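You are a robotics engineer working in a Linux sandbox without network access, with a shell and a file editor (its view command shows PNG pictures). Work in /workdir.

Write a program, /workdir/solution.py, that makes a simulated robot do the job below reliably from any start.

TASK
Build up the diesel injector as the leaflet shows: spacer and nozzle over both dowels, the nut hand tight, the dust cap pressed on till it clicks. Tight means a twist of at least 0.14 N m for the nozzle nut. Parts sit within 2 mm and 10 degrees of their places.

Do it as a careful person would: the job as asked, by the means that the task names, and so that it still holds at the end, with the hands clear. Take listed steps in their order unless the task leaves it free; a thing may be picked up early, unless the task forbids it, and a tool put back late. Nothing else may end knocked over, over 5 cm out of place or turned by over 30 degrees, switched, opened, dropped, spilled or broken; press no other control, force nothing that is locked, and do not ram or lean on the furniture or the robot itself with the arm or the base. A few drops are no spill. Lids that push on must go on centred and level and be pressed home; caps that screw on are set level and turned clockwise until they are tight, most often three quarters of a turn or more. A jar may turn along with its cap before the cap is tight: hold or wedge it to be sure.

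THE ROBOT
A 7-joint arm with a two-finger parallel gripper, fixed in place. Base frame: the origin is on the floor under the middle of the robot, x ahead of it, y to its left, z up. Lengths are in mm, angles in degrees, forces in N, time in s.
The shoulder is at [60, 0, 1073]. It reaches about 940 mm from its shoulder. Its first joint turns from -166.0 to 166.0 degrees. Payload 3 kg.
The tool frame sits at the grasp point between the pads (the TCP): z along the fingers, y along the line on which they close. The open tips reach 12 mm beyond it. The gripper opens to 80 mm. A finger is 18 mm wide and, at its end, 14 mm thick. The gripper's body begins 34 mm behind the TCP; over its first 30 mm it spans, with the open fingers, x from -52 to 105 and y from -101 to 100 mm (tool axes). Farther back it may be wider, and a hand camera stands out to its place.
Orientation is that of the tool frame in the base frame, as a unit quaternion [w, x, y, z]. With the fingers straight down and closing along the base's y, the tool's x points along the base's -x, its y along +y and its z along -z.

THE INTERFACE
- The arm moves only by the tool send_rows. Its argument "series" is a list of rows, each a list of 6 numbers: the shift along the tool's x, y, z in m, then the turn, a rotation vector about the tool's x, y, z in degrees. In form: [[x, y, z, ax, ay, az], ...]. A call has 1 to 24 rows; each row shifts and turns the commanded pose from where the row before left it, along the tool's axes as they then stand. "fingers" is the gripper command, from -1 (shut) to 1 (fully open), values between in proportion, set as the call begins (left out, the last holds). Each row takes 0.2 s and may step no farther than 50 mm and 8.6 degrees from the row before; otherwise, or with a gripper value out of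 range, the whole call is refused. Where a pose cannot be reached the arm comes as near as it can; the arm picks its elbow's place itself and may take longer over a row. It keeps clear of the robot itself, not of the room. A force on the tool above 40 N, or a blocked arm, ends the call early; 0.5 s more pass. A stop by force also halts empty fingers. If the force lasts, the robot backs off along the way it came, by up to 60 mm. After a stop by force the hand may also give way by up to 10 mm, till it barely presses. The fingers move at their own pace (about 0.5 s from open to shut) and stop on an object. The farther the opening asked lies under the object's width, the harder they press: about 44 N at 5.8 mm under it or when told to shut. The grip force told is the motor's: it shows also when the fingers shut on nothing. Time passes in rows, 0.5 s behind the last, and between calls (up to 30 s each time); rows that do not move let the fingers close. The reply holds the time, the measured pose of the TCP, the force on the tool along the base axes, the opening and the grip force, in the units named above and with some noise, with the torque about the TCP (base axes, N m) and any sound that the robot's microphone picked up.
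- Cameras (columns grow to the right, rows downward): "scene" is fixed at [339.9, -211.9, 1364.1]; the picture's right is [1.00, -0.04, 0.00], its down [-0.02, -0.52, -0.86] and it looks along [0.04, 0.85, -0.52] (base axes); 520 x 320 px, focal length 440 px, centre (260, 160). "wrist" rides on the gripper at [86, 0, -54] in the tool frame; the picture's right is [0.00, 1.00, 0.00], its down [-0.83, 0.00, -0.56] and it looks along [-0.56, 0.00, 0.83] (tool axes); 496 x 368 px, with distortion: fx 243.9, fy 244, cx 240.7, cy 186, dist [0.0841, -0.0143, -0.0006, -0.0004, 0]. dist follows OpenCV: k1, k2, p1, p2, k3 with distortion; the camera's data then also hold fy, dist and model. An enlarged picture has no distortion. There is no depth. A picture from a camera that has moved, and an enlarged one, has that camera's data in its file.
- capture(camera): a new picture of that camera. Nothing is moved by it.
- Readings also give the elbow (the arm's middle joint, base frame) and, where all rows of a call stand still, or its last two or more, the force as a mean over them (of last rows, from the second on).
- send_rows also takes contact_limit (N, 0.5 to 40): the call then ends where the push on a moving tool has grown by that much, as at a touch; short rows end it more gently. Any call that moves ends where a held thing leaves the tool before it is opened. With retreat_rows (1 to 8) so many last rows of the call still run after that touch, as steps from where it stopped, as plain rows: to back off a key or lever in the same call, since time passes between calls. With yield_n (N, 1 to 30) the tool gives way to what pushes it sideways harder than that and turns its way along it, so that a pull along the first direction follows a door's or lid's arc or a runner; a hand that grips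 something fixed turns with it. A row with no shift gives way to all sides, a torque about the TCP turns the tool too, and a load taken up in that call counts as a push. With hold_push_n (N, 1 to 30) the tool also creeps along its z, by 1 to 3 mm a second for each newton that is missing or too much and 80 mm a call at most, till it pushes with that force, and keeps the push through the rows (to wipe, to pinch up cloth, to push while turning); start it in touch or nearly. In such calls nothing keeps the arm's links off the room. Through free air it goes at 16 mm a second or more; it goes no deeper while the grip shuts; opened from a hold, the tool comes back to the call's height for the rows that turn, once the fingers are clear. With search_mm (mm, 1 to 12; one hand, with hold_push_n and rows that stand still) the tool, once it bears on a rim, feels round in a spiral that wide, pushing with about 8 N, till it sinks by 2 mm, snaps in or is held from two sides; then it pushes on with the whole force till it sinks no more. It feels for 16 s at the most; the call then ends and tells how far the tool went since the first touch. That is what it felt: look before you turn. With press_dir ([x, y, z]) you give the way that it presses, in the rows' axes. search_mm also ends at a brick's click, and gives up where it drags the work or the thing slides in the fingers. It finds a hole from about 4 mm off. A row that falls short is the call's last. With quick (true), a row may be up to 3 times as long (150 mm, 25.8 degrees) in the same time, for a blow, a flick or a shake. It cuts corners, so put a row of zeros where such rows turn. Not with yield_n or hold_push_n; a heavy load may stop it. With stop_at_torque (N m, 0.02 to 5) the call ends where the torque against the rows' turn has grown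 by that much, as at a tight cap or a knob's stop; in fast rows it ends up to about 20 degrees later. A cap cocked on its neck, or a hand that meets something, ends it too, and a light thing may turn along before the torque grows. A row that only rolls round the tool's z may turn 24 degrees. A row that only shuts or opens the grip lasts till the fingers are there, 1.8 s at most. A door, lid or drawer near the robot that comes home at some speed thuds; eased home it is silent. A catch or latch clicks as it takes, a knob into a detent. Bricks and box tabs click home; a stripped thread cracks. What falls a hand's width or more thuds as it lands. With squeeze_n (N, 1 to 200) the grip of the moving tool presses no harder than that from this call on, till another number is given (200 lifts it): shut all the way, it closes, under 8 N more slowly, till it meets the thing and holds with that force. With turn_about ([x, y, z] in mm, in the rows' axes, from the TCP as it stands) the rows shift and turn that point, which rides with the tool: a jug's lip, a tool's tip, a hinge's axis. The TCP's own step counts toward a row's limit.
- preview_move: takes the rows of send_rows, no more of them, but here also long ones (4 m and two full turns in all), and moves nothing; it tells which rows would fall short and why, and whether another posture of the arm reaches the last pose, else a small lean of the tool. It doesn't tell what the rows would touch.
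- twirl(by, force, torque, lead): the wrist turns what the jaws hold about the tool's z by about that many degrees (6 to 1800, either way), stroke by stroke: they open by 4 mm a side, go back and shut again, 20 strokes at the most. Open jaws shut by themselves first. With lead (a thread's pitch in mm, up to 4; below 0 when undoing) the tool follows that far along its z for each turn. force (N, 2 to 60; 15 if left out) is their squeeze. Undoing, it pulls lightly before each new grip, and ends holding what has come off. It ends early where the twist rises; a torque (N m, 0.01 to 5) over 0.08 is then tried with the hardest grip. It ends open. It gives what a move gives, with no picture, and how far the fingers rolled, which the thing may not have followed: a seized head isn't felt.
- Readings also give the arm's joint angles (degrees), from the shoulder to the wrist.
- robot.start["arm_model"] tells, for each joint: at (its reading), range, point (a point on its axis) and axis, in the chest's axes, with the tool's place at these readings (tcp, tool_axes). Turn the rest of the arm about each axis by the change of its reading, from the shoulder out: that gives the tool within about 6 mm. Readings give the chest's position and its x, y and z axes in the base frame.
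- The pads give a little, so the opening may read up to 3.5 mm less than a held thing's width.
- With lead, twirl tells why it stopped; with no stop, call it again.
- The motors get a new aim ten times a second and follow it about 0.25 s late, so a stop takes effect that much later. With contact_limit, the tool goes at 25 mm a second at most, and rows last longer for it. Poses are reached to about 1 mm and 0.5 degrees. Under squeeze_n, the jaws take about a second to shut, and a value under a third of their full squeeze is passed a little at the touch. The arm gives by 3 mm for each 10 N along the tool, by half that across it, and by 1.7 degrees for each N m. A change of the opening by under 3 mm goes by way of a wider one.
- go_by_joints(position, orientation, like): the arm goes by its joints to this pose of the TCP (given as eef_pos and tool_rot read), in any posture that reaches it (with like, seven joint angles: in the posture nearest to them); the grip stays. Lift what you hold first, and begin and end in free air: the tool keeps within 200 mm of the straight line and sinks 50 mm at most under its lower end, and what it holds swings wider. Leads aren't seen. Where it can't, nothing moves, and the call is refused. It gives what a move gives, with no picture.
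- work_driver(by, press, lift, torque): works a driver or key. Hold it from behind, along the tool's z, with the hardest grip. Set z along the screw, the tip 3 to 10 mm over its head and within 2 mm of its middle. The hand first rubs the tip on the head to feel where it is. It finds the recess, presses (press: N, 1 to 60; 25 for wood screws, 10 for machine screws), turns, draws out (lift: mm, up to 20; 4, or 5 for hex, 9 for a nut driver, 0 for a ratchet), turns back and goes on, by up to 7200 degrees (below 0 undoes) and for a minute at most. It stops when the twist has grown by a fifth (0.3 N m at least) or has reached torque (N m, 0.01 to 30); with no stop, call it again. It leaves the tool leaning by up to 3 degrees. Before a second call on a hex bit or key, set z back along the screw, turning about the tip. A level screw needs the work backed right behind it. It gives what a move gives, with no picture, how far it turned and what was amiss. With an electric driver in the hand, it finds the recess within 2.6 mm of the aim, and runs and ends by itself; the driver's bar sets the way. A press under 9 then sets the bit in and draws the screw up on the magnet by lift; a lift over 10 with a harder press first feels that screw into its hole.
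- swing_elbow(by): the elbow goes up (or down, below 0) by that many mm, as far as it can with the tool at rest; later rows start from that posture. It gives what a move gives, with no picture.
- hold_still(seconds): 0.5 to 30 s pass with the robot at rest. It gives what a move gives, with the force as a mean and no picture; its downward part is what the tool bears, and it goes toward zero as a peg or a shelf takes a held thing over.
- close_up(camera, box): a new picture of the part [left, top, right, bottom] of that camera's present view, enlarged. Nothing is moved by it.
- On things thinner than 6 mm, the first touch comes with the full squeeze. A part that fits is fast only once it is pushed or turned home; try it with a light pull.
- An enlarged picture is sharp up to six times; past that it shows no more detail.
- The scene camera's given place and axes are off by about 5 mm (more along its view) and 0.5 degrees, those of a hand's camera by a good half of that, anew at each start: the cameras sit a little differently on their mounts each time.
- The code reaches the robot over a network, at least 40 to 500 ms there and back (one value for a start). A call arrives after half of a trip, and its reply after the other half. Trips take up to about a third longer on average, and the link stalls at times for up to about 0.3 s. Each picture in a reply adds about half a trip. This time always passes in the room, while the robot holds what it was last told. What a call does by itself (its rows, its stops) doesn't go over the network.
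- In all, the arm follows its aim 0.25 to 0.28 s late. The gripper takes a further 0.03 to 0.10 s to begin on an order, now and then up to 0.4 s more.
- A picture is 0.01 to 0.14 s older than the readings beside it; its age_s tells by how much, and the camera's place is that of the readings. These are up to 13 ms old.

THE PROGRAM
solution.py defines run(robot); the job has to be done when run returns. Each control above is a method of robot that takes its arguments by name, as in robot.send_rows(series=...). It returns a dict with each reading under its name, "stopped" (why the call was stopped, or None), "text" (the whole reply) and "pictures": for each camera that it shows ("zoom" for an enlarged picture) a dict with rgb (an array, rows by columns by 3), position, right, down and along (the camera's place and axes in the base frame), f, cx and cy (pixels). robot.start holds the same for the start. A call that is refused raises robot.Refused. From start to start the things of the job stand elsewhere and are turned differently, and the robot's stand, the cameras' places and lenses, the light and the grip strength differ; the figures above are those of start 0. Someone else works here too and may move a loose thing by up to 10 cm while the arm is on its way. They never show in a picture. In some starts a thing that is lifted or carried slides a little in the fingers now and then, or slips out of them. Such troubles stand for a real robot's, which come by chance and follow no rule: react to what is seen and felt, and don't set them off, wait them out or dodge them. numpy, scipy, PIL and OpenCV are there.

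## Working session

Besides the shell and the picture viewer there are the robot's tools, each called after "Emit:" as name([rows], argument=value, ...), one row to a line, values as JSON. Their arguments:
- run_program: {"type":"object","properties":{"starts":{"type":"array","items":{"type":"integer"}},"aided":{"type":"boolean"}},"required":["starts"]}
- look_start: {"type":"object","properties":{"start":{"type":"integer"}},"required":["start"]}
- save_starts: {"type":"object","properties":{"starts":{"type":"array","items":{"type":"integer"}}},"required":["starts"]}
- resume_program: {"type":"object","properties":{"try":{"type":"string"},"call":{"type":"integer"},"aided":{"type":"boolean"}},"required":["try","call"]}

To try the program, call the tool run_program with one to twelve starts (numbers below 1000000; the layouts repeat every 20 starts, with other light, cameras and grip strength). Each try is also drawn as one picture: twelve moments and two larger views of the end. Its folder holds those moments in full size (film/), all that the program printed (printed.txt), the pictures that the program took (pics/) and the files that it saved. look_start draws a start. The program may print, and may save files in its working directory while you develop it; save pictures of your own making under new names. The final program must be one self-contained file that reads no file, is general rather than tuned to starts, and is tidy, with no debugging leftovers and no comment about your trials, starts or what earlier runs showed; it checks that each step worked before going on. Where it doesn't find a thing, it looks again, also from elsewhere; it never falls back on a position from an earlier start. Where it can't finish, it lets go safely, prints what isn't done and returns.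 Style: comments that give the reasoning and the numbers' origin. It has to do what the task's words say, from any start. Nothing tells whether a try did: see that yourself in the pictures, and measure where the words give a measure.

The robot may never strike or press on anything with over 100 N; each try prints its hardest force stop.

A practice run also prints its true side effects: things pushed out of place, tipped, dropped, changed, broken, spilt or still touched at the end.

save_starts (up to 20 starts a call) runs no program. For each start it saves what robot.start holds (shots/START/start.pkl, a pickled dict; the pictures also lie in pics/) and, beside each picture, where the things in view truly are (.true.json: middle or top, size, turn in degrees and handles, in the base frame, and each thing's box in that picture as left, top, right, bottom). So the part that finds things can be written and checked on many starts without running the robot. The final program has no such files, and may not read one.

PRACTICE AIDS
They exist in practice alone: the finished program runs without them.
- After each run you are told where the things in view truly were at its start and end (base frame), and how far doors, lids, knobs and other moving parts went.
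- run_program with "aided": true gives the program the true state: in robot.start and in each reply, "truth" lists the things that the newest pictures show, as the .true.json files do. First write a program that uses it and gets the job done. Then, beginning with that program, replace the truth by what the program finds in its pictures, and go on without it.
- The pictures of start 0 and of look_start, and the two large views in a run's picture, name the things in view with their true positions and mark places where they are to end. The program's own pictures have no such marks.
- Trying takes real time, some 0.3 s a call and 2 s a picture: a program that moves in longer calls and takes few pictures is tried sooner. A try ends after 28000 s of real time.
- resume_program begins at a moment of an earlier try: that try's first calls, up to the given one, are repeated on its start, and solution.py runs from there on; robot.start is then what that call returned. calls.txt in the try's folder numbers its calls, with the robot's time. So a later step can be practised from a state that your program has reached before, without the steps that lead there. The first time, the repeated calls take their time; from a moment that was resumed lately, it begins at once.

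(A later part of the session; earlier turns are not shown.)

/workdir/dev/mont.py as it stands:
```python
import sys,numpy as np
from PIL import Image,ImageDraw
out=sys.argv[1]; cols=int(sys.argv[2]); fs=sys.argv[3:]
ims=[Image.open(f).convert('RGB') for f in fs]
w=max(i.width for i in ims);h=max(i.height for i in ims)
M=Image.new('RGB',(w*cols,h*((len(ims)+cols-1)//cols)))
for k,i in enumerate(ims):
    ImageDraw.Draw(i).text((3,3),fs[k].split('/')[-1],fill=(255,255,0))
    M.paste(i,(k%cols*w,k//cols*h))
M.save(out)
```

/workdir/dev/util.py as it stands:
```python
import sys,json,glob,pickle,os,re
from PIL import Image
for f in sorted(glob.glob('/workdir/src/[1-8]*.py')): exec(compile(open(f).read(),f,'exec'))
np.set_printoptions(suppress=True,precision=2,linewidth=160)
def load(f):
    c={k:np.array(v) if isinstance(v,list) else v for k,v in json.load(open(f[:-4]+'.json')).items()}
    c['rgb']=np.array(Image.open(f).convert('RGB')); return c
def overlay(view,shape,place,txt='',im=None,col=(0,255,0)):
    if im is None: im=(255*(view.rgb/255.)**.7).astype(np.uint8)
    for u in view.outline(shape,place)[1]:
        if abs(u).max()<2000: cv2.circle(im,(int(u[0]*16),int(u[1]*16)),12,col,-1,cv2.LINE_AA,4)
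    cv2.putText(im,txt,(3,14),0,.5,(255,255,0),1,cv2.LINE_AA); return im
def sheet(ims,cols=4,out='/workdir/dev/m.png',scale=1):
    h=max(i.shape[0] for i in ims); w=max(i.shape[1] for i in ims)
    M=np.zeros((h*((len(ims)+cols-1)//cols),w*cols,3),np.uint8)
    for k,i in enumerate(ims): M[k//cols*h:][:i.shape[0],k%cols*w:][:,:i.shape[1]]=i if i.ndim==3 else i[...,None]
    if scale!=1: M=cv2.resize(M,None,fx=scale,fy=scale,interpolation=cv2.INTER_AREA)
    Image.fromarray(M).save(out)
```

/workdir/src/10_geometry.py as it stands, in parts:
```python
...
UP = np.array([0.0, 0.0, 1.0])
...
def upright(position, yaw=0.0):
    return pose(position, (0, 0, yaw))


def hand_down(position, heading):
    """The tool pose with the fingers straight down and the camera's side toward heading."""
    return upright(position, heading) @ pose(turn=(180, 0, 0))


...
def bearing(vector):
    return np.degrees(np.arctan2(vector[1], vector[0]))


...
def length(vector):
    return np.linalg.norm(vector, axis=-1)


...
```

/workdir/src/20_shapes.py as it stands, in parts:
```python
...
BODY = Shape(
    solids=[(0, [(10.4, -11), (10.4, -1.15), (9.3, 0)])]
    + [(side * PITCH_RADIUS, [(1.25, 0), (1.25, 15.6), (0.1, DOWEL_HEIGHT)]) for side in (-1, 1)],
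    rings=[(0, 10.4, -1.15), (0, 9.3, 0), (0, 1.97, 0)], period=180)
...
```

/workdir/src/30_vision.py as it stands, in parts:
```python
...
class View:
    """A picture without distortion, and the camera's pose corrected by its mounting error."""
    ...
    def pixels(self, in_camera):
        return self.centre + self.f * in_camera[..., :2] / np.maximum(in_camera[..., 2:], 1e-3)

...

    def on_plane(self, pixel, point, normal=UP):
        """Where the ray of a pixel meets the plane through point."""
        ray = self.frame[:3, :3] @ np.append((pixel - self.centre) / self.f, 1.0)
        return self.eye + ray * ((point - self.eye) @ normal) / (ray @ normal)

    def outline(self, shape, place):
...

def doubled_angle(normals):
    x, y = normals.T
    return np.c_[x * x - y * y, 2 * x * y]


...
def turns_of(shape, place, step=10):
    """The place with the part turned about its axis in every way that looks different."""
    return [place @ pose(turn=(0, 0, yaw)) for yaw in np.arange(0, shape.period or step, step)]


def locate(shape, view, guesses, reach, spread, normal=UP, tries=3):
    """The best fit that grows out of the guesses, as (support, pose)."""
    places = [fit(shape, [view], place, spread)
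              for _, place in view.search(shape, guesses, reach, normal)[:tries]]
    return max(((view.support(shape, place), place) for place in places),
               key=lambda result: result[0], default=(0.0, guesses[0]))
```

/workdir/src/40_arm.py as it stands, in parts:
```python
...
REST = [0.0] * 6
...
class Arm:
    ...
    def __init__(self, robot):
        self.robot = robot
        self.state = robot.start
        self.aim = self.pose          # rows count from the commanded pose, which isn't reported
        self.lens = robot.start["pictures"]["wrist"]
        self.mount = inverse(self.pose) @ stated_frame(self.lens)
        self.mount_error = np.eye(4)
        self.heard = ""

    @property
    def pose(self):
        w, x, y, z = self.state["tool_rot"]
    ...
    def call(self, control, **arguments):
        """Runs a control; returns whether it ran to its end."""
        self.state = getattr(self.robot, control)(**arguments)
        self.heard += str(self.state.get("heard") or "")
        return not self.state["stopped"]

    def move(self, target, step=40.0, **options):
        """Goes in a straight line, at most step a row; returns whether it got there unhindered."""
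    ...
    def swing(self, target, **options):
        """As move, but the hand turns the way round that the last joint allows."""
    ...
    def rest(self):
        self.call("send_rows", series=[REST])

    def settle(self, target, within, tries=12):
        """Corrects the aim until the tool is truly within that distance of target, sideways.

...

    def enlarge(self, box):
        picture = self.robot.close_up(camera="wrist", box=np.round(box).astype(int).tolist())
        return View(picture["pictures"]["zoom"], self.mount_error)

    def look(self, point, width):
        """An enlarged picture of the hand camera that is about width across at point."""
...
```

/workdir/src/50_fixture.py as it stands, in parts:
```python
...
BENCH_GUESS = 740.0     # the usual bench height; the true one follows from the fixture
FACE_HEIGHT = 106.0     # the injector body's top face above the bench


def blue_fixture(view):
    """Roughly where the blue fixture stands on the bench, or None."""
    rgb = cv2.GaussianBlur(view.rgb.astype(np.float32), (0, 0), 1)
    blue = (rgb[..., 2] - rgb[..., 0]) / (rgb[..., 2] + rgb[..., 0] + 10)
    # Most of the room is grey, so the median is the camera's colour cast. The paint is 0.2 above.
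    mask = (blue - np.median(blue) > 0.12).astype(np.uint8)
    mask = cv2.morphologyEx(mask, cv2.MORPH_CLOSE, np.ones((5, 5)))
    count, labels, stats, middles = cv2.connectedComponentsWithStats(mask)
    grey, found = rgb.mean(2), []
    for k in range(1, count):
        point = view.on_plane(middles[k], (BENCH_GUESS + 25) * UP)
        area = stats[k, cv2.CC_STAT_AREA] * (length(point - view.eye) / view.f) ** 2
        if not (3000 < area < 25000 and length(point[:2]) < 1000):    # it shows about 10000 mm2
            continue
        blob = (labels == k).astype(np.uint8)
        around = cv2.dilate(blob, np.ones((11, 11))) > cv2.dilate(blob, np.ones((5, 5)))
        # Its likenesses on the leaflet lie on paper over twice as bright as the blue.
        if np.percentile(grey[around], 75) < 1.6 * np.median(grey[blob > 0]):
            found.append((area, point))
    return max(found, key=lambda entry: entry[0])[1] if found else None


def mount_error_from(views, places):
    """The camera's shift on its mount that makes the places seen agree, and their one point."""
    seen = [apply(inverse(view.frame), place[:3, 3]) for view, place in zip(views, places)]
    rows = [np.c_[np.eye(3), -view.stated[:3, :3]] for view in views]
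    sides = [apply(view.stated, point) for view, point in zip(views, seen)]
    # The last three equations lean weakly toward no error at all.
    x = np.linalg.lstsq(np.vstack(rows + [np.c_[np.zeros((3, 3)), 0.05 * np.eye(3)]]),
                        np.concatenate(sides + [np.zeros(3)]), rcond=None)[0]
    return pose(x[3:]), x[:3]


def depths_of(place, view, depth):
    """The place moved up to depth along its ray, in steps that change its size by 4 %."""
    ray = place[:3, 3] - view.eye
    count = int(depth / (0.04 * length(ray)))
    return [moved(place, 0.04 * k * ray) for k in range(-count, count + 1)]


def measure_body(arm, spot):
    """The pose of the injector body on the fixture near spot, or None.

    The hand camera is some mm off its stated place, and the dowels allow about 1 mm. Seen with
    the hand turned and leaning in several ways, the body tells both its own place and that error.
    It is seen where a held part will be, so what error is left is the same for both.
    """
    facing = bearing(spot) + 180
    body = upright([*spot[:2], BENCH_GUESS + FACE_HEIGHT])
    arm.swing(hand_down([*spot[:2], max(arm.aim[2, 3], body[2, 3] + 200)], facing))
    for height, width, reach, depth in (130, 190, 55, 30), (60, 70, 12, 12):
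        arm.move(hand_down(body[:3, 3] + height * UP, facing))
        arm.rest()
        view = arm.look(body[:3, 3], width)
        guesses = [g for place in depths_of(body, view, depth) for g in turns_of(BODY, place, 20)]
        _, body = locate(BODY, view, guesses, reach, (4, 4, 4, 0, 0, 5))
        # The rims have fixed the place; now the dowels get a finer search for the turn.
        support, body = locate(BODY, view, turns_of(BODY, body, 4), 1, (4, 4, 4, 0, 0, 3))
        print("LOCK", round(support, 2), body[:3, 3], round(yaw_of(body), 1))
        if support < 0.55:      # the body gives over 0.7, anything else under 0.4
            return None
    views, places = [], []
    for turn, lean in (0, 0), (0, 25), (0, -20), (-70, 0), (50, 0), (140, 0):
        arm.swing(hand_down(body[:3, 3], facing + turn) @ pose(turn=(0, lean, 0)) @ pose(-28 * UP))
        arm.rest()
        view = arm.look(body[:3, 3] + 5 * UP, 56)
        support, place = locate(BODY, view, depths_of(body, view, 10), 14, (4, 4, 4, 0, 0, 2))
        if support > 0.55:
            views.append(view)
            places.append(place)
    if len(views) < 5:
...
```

Emit:
run_program(starts=[10,11,12,13,14,15,16,17,18,19])

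```text
start 10: the program crashed; ended at 4 s after 4 calls; force stops 0; side effects: none; picture: runs/016_start10/film.png
truly, at the start (base frame, mm): spacer disc middle [224.0, 434.0, 745.0], turned -126.0 degrees; injector nozzle middle [255.0, 479.0, 759.0], turned -153.0 degrees; nozzle nut middle [194.0, 500.0, 762.0], turned 14.0 degrees; red dust cap middle [344.0, 634.0, 753.0], turned 31.0 degrees; white nut tray middle [481.0, 354.0, 746.0], turned -45.0 degrees; white nozzle tray middle [184.0, 651.0, 746.0], turned -45.0 degrees; leaflet middle [443.0, 742.0, 873.0], turned -46.0 degrees
truly, at the end (base frame, mm): spacer disc middle [224.0, 434.0, 745.0], turned -126.0 degrees; injector nozzle middle [255.0, 479.0, 759.0], turned -153.0 degrees; nozzle nut middle [194.0, 500.0, 762.0], turned 14.0 degrees; red dust cap middle [344.0, 634.0, 753.0], turned 31.0 degrees; white nut tray middle [481.0, 354.0, 746.0], turned -45.0 degrees; leaflet middle [443.0, 742.0, 873.0], turned -46.0 degrees; white nozzle tray middle [184.0, 651.0, 746.0], turned -45.0 degrees
LOCK 0.46 [344.87 435.2  819.97] 140.6
cpu 3.5424114479999993
Traceback (most recent call last):
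  File "solution.py", line 568, in run
    az=bearing(body[:3,3]); out=az+wrap(yaw_of(body)+90-az,180)
               ~~~~^^^^^^
TypeError: 'NoneType' object is not subscriptable

start 11: the program ran to its end; ended at 48 s after 37 calls; force stops 0; side effects: none; picture: runs/016_start11/film.png
truly, at the start (base frame, mm): spacer disc middle [128.0, 401.0, 745.0], turned -35.0 degrees; injector nozzle middle [332.0, 234.0, 759.0], turned 154.0 degrees; nozzle nut middle [373.0, 216.0, 762.0], turned 49.0 degrees; red dust cap middle [410.0, 264.0, 753.0], turned 109.0 degrees; white nut tray middle [516.0, 248.0, 746.0], turned -45.0 degrees
truly, at the end (base frame, mm): spacer disc middle [128.0, 401.0, 745.0], turned -35.0 degrees; injector nozzle middle [332.0, 234.0, 759.0], turned 154.0 degrees; nozzle nut middle [373.0, 216.0, 762.0], turned 49.0 degrees; red dust cap middle [410.0, 264.0, 753.0], turned 109.0 degrees; white nozzle tray middle [219.0, 545.0, 746.0], turned -45.0 degrees; white nut tray middle [516.0, 248.0, 746.0], turned -45.0 degrees
LOCK 0.63 [387.96 415.39 832.59] -49.0
LOCK 0.78 [378.79 409.57 846.77] 133.2
LS [378.11 406.4  846.01] 134.0 [-1.26 -2.67 -1.01] 6 0.29632760008504483
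cpu 7.534738905999999

start 12: the program ran to its end; ended at 44 s after 37 calls; force stops 0; side effects: none; picture: runs/016_start12/film.png
truly, at the start (base frame, mm): spacer disc middle [282.0, 706.0, 749.0], turned -106.0 degrees; injector nozzle middle [438.0, 578.0, 759.0], turned -151.0 degrees; nozzle nut middle [581.0, 456.0, 762.0], turned 42.0 degrees; red dust cap middle [282.0, 389.0, 753.0], turned -179.0 degrees; white nut tray middle [516.0, 318.0, 746.0], turned -45.0 degrees
truly, at the end (base frame, mm): spacer disc middle [282.0, 706.0, 749.0], turned -106.0 degrees; injector nozzle middle [438.0, 578.0, 759.0], turned -151.0 degrees; nozzle nut middle [581.0, 456.0, 762.0], turned 42.0 degrees; red dust cap middle [282.0, 389.0, 753.0], turned -179.0 degrees; white nut tray middle [516.0, 318.0, 746.0], turned -45.0 degrees
LOCK 0.77 [379.69 477.86 843.26] -45.9
LOCK 0.8 [379.09 477.2  845.11] 134.2
LS [377.86 477.32 846.11] 134.6 [ 1.07  0.41 -0.85] 6 0.33965361318198817
cpu 7.035279494

start 13: the program ran to its end; ended at 43 s after 37 calls; force stops 0; side effects: none; picture: runs/016_start13/film.png
truly, at the start (base frame, mm): spacer disc middle [785.0, 91.0, 745.0], turned -148.0 degrees; injector nozzle middle [775.0, 20.0, 759.0], turned 135.0 degrees; nozzle nut middle [530.0, 48.0, 762.0], turned -17.0 degrees; red dust cap middle [600.0, -30.0, 753.0], turned 65.0 degrees
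truly, at the end (base frame, mm): spacer disc middle [785.0, 91.0, 745.0], turned -148.0 degrees; injector nozzle middle [775.0, 20.0, 759.0], turned 135.0 degrees; nozzle nut middle [530.0, 48.0, 762.0], turned -17.0 degrees; red dust cap middle [600.0, -30.0, 753.0], turned 65.0 degrees; white nozzle tray middle [640.0, 280.0, 746.0], turned -90.0 degrees; white nut tray middle [640.0, -140.0, 746.0], turned -90.0 degrees
LOCK 0.77 [655.22  72.98 845.1 ] -92.4
LOCK 0.78 [654.69  72.77 846.6 ] 89.0
LS [655.29  69.69 846.27] 89.6 [-3.11  0.1   0.42] 6 0.2710249076718564
cpu 7.115776269000001

start 14: the program ran to its end; ended at 40 s after 37 calls; force stops 0; side effects: none; picture: runs/016_start14/film.png
truly, at the start (base frame, mm): spacer disc middle [474.0, 284.0, 745.0], turned -33.0 degrees; injector nozzle middle [392.0, 619.0, 763.0], turned -79.0 degrees; nozzle nut middle [469.0, 566.0, 762.0], turned -29.0 degrees; red dust cap middle [410.0, 309.0, 753.0], turned 120.0 degrees; white nut tray middle [622.0, 283.0, 746.0], turned -45.0 degrees
truly, at the end (base frame, mm): spacer disc middle [474.0, 284.0, 745.0], turned -33.0 degrees; injector nozzle middle [392.0, 619.0, 763.0], turned -79.0 degrees; nozzle nut middle [469.0, 566.0, 762.0], turned -29.0 degrees; red dust cap middle [410.0, 309.0, 753.0], turned 120.0 degrees; white nut tray middle [622.0, 283.0, 746.0], turned -45.0 degrees
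LOCK 0.78 [484.96 443.   845.27] -48.1
LOCK 0.77 [484.95 442.61 846.35] 134.6
LS [484.08 442.35 846.03] 134.9 [ 0.5  -0.66 -0.11] 6 0.36531739356439247
cpu 6.459264869

start 15: the program ran to its end; ended at 42 s after 37 calls; force stops 0; side effects: none; picture: runs/016_start15/film.png
truly, at the start (base frame, mm): spacer disc middle [288.0, 431.0, 745.0], turned 122.0 degrees; injector nozzle middle [291.0, 799.0, 759.0], turned 85.0 degrees; nozzle nut middle [352.0, 312.0, 762.0], turned 47.0 degrees; red dust cap middle [495.0, 583.0, 753.0], turned -119.0 degrees
truly, at the end (base frame, mm): spacer disc middle [288.0, 431.0, 745.0], turned 122.0 degrees; injector nozzle middle [291.0, 799.0, 759.0], turned 85.0 degrees; nozzle nut middle [352.0, 312.0, 762.0], turned 47.0 degrees; red dust cap middle [495.0, 583.0, 753.0], turned -119.0 degrees; white nozzle tray middle [254.0, 651.0, 746.0], turned -45.0 degrees; white nut tray middle [551.0, 354.0, 746.0], turned -45.0 degrees
LOCK 0.8 [413.68 512.3  842.38] -46.5
LOCK 0.8 [412.38 511.19 845.15] -45.0
LS [413.45 512.21 846.52] -45.0 [-0.24  1.95 -0.09] 6 0.2056998266388312
cpu 7.198104286

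start 16: the program ran to its end; ended at 50 s after 37 calls; force stops 0; side effects: none; picture: runs/016_start16/film.png
truly, at the start (base frame, mm): spacer disc middle [301.0, 634.0, 745.0], turned -8.0 degrees; injector nozzle middle [337.0, 725.0, 759.0], turned -63.0 degrees; nozzle nut middle [517.0, 392.0, 766.0], turned 137.0 degrees; red dust cap middle [320.0, 322.0, 753.0], turned -93.0 degrees; white nozzle tray middle [184.0, 651.0, 746.0], turned -45.0 degrees
truly, at the end (base frame, mm): spacer disc middle [301.0, 634.0, 745.0], turned -8.0 degrees; injector nozzle middle [337.0, 725.0, 759.0], turned -63.0 degrees; nozzle nut middle [517.0, 392.0, 766.0], turned 137.0 degrees; red dust cap middle [320.0, 322.0, 753.0], turned -93.0 degrees; white nozzle tray middle [184.0, 651.0, 746.0], turned -45.0 degrees
LOCK 0.79 [344.12 512.03 847.31] -46.5
LOCK 0.75 [343.94 511.63 848.16] 134.0
LS [343.09 512.39 846.03] 134.6 [ 1.25 -1.42  1.69] 6 0.32297167900936813
cpu 7.146573691

start 17: the program ran to its end; ended at 43 s after 37 calls; force stops 0; side effects: none; picture: runs/016_start17/film.png
truly, at the start (base frame, mm): spacer disc middle [528.0, 564.0, 745.0], turned -132.0 degrees; injector nozzle middle [339.0, 694.0, 763.0], turned 72.0 degrees; nozzle nut middle [373.0, 377.0, 762.0], turned -170.0 degrees; red dust cap middle [602.0, 493.0, 753.0], turned 58.0 degrees
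truly, at the end (base frame, mm): spacer disc middle [528.0, 564.0, 745.0], turned -132.0 degrees; injector nozzle middle [339.0, 694.0, 763.0], turned 72.0 degrees; nozzle nut middle [373.0, 377.0, 762.0], turned -170.0 degrees; red dust cap middle [602.0, 493.0, 753.0], turned 58.0 degrees; white nut tray middle [551.0, 354.0, 746.0], turned -45.0 degrees
LOCK 0.77 [413.71 512.93 848.6 ] -49.5
LOCK 0.8 [412.52 511.82 850.42] 134.1
LS [413.66 512.58 845.72] 135.1 [-0.71 -1.35  4.34] 6 0.20584677502538395
cpu 6.450464504999999

start 18: the program ran to its end; ended at 57 s after 37 calls; force stops 0; side effects: none; picture: runs/016_start18/film.png
truly, at the start (base frame, mm): spacer disc middle [475.0, 104.0, 745.0], turned -125.0 degrees; injector nozzle middle [447.0, -15.0, 759.0], turned -176.0 degrees; nozzle nut middle [397.0, 15.0, 762.0], turned -58.0 degrees; red dust cap middle [395.0, -46.0, 753.0], turned 157.0 degrees; white nut tray middle [540.0, -190.0, 746.0], turned -90.0 degrees
truly, at the end (base frame, mm): spacer disc middle [475.0, 104.0, 745.0], turned -125.0 degrees; injector nozzle middle [447.0, -15.0, 759.0], turned -176.0 degrees; nozzle nut middle [397.0, 15.0, 762.0], turned -58.0 degrees; red dust cap middle [395.0, -46.0, 753.0], turned 157.0 degrees; white nozzle tray middle [540.0, 230.0, 746.0], turned -90.0 degrees; white nut tray middle [540.0, -190.0, 746.0], turned -90.0 degrees
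LOCK 0.74 [557.08  19.91 839.27] 87.9
LOCK 0.77 [556.09  19.85 841.3 ] -90.8
LS [555.39  19.65 846.34] -90.2 [-0.31  2.2  -4.56] 6 0.3778026565724408
cpu 6.633229688999999

start 19: the program ran to its end; ended at 42 s after 37 calls; force stops 0; side effects: none; picture: runs/016_start19/film.png
truly, at the start (base frame, mm): spacer disc middle [341.0, 458.0, 745.0], turned 113.0 degrees; injector nozzle middle [409.0, 663.0, 759.0], turned 28.0 degrees; nozzle nut middle [438.0, 428.0, 762.0], turned 82.0 degrees; red dust cap middle [598.0, 303.0, 757.0], turned 64.0 degrees
truly, at the end (base frame, mm): spacer disc middle [341.0, 458.0, 745.0], turned 113.0 degrees; injector nozzle middle [409.0, 663.0, 759.0], turned 28.0 degrees; nozzle nut middle [438.0, 428.0, 762.0], turned 82.0 degrees; red dust cap middle [598.0, 303.0, 757.0], turned 64.0 degrees; white nozzle tray middle [290.0, 686.0, 746.0], turned -45.0 degrees; white nut tray middle [550.0, 317.0, 746.0], turned -49.0 degrees
LOCK 0.78 [446.94 551.87 846.7 ] 136.6
LOCK 0.78 [446.97 551.85 847.45] 135.7
LS [449.06 548.6  846.42] 135.3 [-3.52 -1.35  0.22] 6 0.31904543254996887
cpu 7.451100110999999
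```

```bash
cd /workdir && python3 dev/mont.py dev/m.png 2 runs/016_start10/pics/000_scene.png runs/016_start10/pics/*zoom.png runs/016_start11/pics/000_scene.png runs/016_start11/pics/005_zoom.png; cat > dev/t4.py <<'EOF'
exec(open('/workdir/dev/util.py').read())
for d in sorted(glob.glob('runs/01[56]_start*'),key=lambda s:int(s.split('start')[1])):
    v=View(load(d+'/pics/000_scene.png')); F=blue_fixture(v)
    if os.path.exists(d+'/cal.pkl'):
        b=pickle.load(open(d+'/cal.pkl','rb'))[0]; print(d,F-b[:3,3],v.eye)
    else: print(d,F)
EOF
python3 dev/t4.py
```

```text
runs/015_start0 [  7.54 -14.2  -81.46] [ 339.9 -211.9 1364.1]
runs/015_start1 [-19.37  16.76 -81.15] [ 139.9  704.9 1474.7]
runs/015_start2 [-26.59   5.94 -80.86] [-254.4  907.6 1580.4]
runs/015_start3 [-27.51   1.65 -80.66] [-306.1  522.2 1519.9]
runs/015_start4 [  2.26 -29.58 -81.2 ] [ 615.5 -664.1 1392.5]
runs/015_start5 [-13.16  23.67 -79.81] [ 393.4  415.7 1512.7]
runs/015_start6 [-17.78   3.07 -81.12] [-259.8  493.3 1535.4]
runs/015_start7 [ 13.63 -35.05 -80.99] [ 559.7 -154.5 1419.1]
runs/015_start8 [  0.66 -28.85 -80.69] [ 640.1 -280.1 1434. ]
runs/015_start9 [-34.26   8.22 -80.7 ] [-272.9  579.4 1440.3]
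runs/016_start10 [358.4  467.67 765.  ]
runs/016_start11 [-43.53   1.18 -81.01] [-338.   504.8 1475.4]
runs/016_start12 [-28.66  -3.09 -81.11] [-413.5  426.6 1340.5]
runs/016_start13 [-12.34 -12.26 -81.27] [ 135.5 -347.6 1528.1]
runs/016_start14 [  6.05 -14.15 -81.03] [ 792.  -279.  1408.3]
runs/016_start15 [ -2.2  -24.15 -81.52] [ 553.6   29.3 1599.8]
runs/016_start16 [ 23.74 -28.15 -81.03] [ 447.  -373.2 1792.3]
runs/016_start17 [-25.59   3.74 -80.72] [-250.6  643.  1348.7]
runs/016_start18 [-19.12  23.36 -81.34] [ 242.6  463.7 1598.7]
runs/016_start19 [ 19.88 -28.22 -81.42] [ 670.7  -49.2 1608.4]Traceback (most recent call last):
  File "/workdir/dev/mont.py", line 4, in <module>
    ims=[Image.open(f).convert('RGB') for f in fs]
         ~~~~~~~~~~^^^
    fp = builtins.open(filename, "rb")
FileNotFoundError: [Errno 2] No such file or directory: 'runs/016_start11/pics/005_zoom.png'
```

View /workdir/dev/m.png

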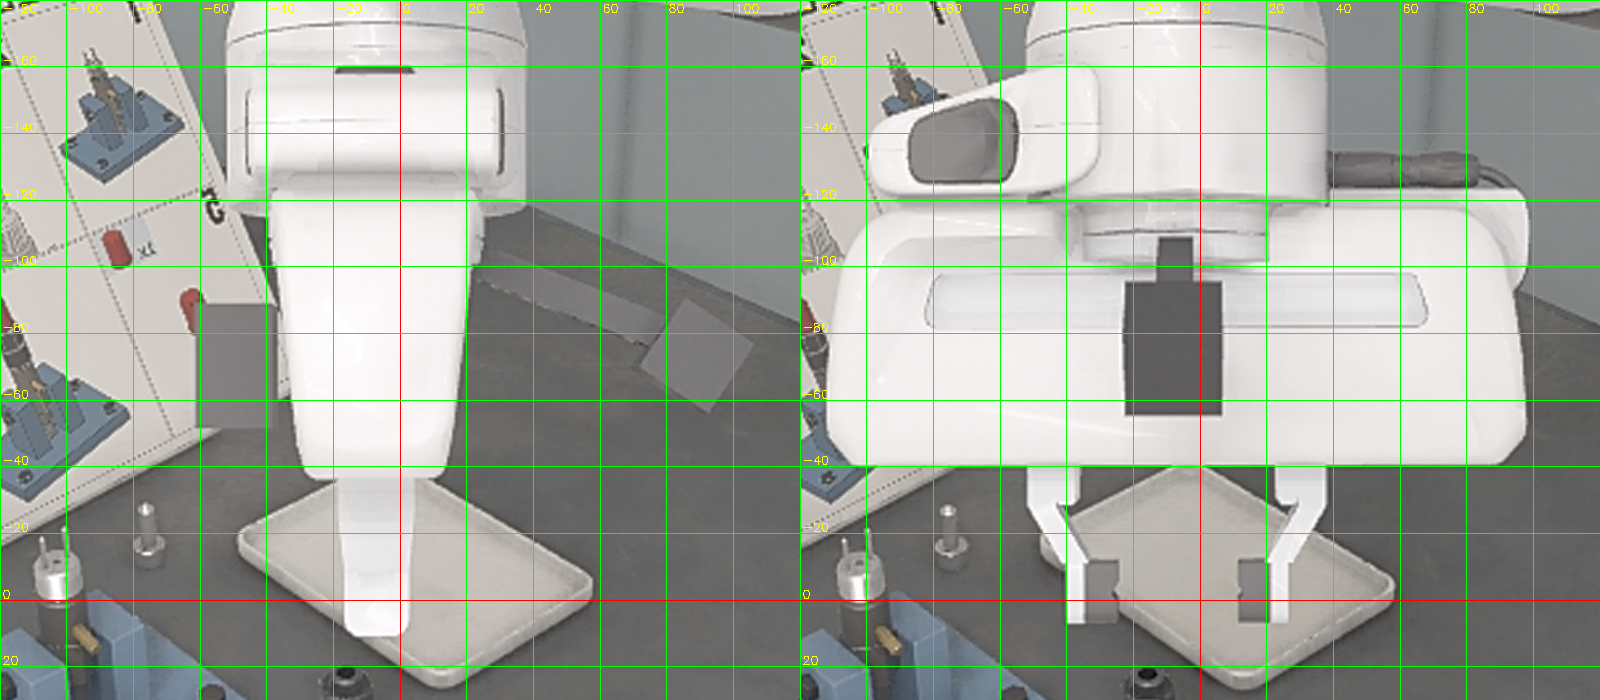

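```bash
cd /workdir && python3 dev/mont.py dev/m.png 2 runs/016_start10/pics/000_scene.png runs/016_start10/pics/*zoom.png runs/016_start11/pics/000_scene.png $(ls runs/016_start11/pics/*zoom.png | head -1)
```

```text
(no output)
```

View /workdir/dev/m.png

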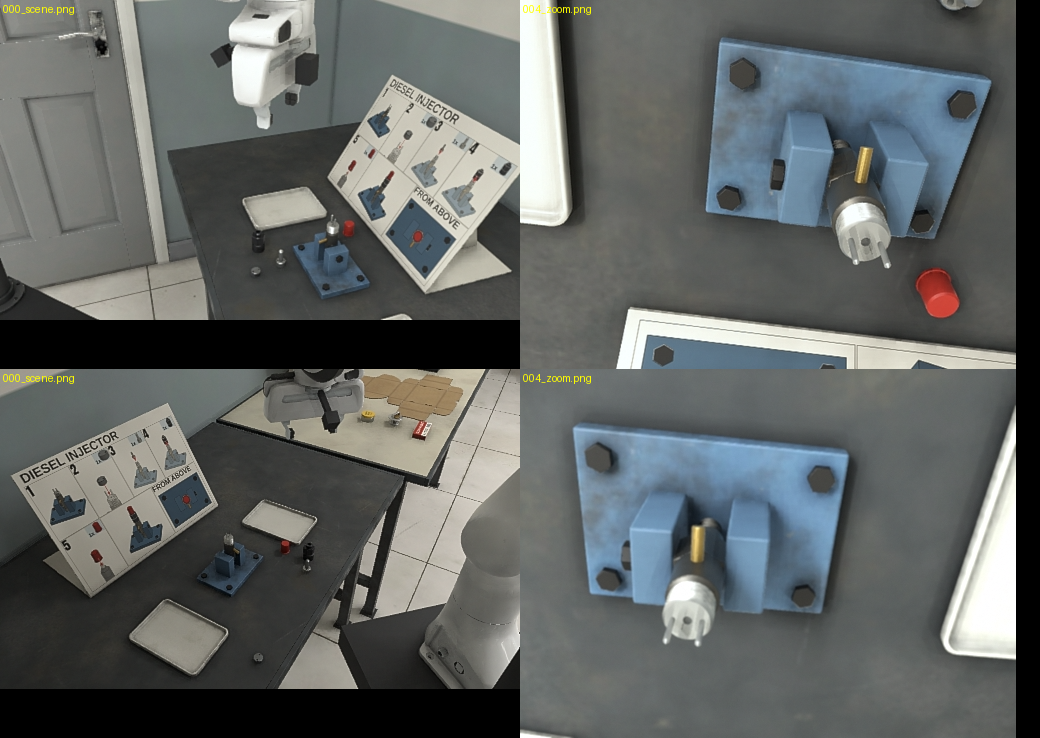

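```bash
cd /workdir && python3 - <<'EOF'
s=open('/workdir/src/50_fixture.py').read()
a=s.index('def blue_fixture'); b=s.index('def mount_error_from')
s=s[:a]+'''def blue_fixture(view):
    """Roughly where the middle of the fixture's blue plate is, or None."""
    rgb = cv2.GaussianBlur(view.rgb.astype(np.float32), (0, 0), 1)
    blue = (rgb[..., 2] - rgb[..., 0]) / (rgb[..., 2] + rgb[..., 0] + 10)
    # Most of the room is grey, so the median is the camera's colour cast. The paint is 0.2 above.
    mask = cv2.morphologyEx(np.uint8(blue - np.median(blue) > 0.12), cv2.MORPH_CLOSE, disc(2))
    grey, found = rgb.mean(2), []
    for contour, blob in blobs(mask):
        outline = view.on_plane(contour, (BENCH_GUESS + PLATE[2]) * UP)
        middle, sides, _ = cv2.minAreaRect(np.float32(outline[:, :2]))
        miss = length(np.log(np.maximum(sorted(sides)[::-1], 1) / PLATE[:2]))
        if miss < 0.6 and length(middle) < REACH:
            around = cv2.dilate(blob, disc(5)) > cv2.dilate(blob, disc(2))
            # Its likenesses on the leaflet lie on paper over twice as bright as the blue.
            if np.percentile(grey[around], 75) < 1.6 * np.median(grey[blob > 0]):
                found.append((miss, middle))
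    return np.r_[min(found)[1], BENCH_GUESS + FACE_HEIGHT] if found else None


'''+s[b:]
s=s.replace('''FACE_HEIGHT = 106.0     # the injector body's top face above the bench
''','''FACE_HEIGHT = 106.0     # the injector body's top face above the bench
PLATE = np.array([140.0, 100.0, 12.0])      # the fixture's plate; it is long along the dowels
REACH = 1000.0
''')
open('/workdir/src/50_fixture.py','w').write(s)
s=open('/workdir/src/30_vision.py').read()
s=s.replace('''    def on_plane(self, pixel, point, normal=UP):
        """Where the ray of a pixel meets the plane through point."""
        ray = self.frame[:3, :3] @ np.append((pixel - self.centre) / self.f, 1.0)
        return self.eye + ray * ((point - self.eye) @ normal) / (ray @ normal)
''','''    def on_plane(self, pixels, point, normal=UP):
        """Where the rays of the pixels meet the plane through point."""
        flat = (pixels - self.centre) / self.f
        rays = flat @ self.frame[:3, :2].T + self.frame[:3, 2]
        return self.eye + rays * ((point - self.eye) @ normal / (rays @ normal))[..., None]
''')
s=s.replace('''def doubled_angle(normals):''','''def disc(radius):
    return cv2.getStructuringElement(cv2.MORPH_ELLIPSE, (2 * int(radius) + 1,) * 2)


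def blobs(mask, least=40):
    """The outline and the filled mask of each patch of more than so many pixels."""
    for contour in cv2.findContours(mask, cv2.RETR_EXTERNAL, cv2.CHAIN_APPROX_NONE)[0]:
        if cv2.contourArea(contour) > least:
            yield contour[:, 0], cv2.drawContours(np.zeros_like(mask), [contour], 0, 1, -1)


def doubled_angle(normals):''')
open('/workdir/src/30_vision.py','w').write(s)
EOF
cat > dev/t4.py <<'EOF'
exec(open('/workdir/dev/util.py').read())
for d in sorted(glob.glob('runs/01[56]_start*'),key=lambda s:int(s.split('start')[1])):
    v=View(load(d+'/pics/000_scene.png')); F=blue_fixture(v)
    z=sorted(glob.glob(d+'/pics/*zoom.png'))
    G=blue_fixture(View(load(z[0])))
    if os.path.exists(d+'/cal.pkl'):
        b,E,out,_=pickle.load(open(d+'/cal.pkl','rb')); R=upright((0,0,0),out)[:3,:3]
        H=blue_fixture(View(load(z[-5]),E))
        print(d,*[None if x is None else (x-b[:3,3])[:2]@R[:2,:2] for x in (F,G,H)])
    else: print(d,F,G)
EOF
python3 dev/t4.py
```

```text
runs/015_start0 [24.45 -4.62] [-0.28 -1.59] [0.19 0.42]
runs/015_start1 [-3.21 -6.93] [ 3.35 -0.57] [ 2.81 -0.17]
runs/015_start2 [-12.53  -0.62] [-3.63  0.6 ] [1.97 0.23]
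runs/015_start3 [-7.9  1.1] [1.97 1.23] [0.11 0.75]
runs/015_start4 [ 6.1  -5.64] [-0.13 -4.34] [ 2.73 -0.82]
runs/015_start5 [-4.75  5.86] [-1.68 -2.28] [-0.86 -0.45]
runs/015_start6 [ 2.54 -3.11] [-2.03 -0.86] [1.48 0.68]
runs/015_start7 [ -3.32 -13.22] [-1.49  0.98] [0.28 1.1 ]
runs/015_start8 [-4.35  1.21] [0.8  0.98] [ 3.2  -0.11]
runs/015_start9 [-1.02 11.42] [ 0.54 -0.81] [1.42 0.91]
runs/016_start10 [345.08 496.34 846.  ] [342.42 512.49 846.  ]
runs/016_start11 [-17.51   9.14] [4.55 2.04] [3.47 0.4 ]
runs/016_start12 [ 3.31 -4.24] [-0.43 -0.55] [1.27 0.45]
runs/016_start13 [4.69 0.47] [-1.85  3.44] [-0.39  1.12]
runs/016_start14 [1.82 6.58] [-0.6  -0.14] [0.49 1.23]
runs/016_start15 [-11.83   1.32] [-2.76 -0.84] [ 1.42 -0.91]
runs/016_start16 [  8.56 -21.03] [-0.63 -1.06] [-2.02  0.08]
runs/016_start17 [-0.92 -8.93] [ 0.46 -0.13] [ 2.65 -0.17]
runs/016_start18 [-10.65   5.37] [-2.46  0.98] [0.56 0.85]
runs/016_start19 [  1.38 -16.32] [-0.18  3.75] [0.69 1.38]
```

```bash
cd /workdir && python3 - <<'EOF'
s=open('/workdir/src/50_fixture.py').read()
a=s.index('    facing = bearing(spot) + 180'); b=s.index('    views, places = [], []')
s=s[:a]+'''    facing = bearing(spot) + 180
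    arm.swing(hand_down([*spot[:2], max(arm.aim[2, 3], spot[2] + 200)], facing))
    arm.move(hand_down(spot + 140 * UP, facing))
    spot = blue_fixture(arm.look(spot - FACE_HEIGHT * UP, 380))
    if spot is None:
        return None
    arm.move(hand_down(spot + 60 * UP, facing))
    view = arm.look(spot, 80)
    guesses = [turned for place in depths_of(upright(spot), view, 25)
               for turned in turns_of(BODY, place, 20)]
    _, body = locate(BODY, view, guesses, 18, (4, 4, 4, 0, 0, 5))
    # The rims have fixed the place; now the dowels get a finer search for the turn.
    support, body = locate(BODY, view, turns_of(BODY, body, 4), 1, (4, 4, 4, 0, 0, 3))
    if support < 0.55:      # the body gives over 0.7, anything else under 0.5
        return None
'''+s[b:].replace("        arm.rest()\n","")
open('/workdir/src/50_fixture.py','w').write(s)
s=open('/workdir/src/40_arm.py').read()
s=s.replace('''    def enlarge(self, box):
''','''    def enlarge(self, box):
        if self.moving:     # a picture is older than its readings, and the arm creeps after a move
            self.rest()
''').replace('''        self.heard = ""

''','''        self.heard = ""
        self.moving = False

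''').replace('''        self.heard += str(self.state.get("heard") or "")
''','''        self.heard += str(self.state.get("heard") or "")
        self.moving = True
''').replace('''        self.call("send_rows", series=[REST])

''','''        self.call("send_rows", series=[REST])
        self.moving = False

''')
open('/workdir/src/40_arm.py','w').write(s)
EOF
cat > dev/t5.py <<'EOF'
exec(open('/workdir/dev/util.py').read())
ims=[]
for d in sorted(glob.glob('runs/01[56]_start*'),key=lambda s:int(s.split('start')[1])):
    z=sorted(glob.glob(d+'/pics/*zoom.png'))
    if len(z)<5: continue
    im=load(z[-5])['rgb'].copy(); cv2.putText(im,d[5:],(3,14),0,.5,(255,255,0),1,cv2.LINE_AA); ims.append(im)
sheet(ims,4,scale=.9)
EOF
python3 dev/t5.py
```

```text
(no output)
```

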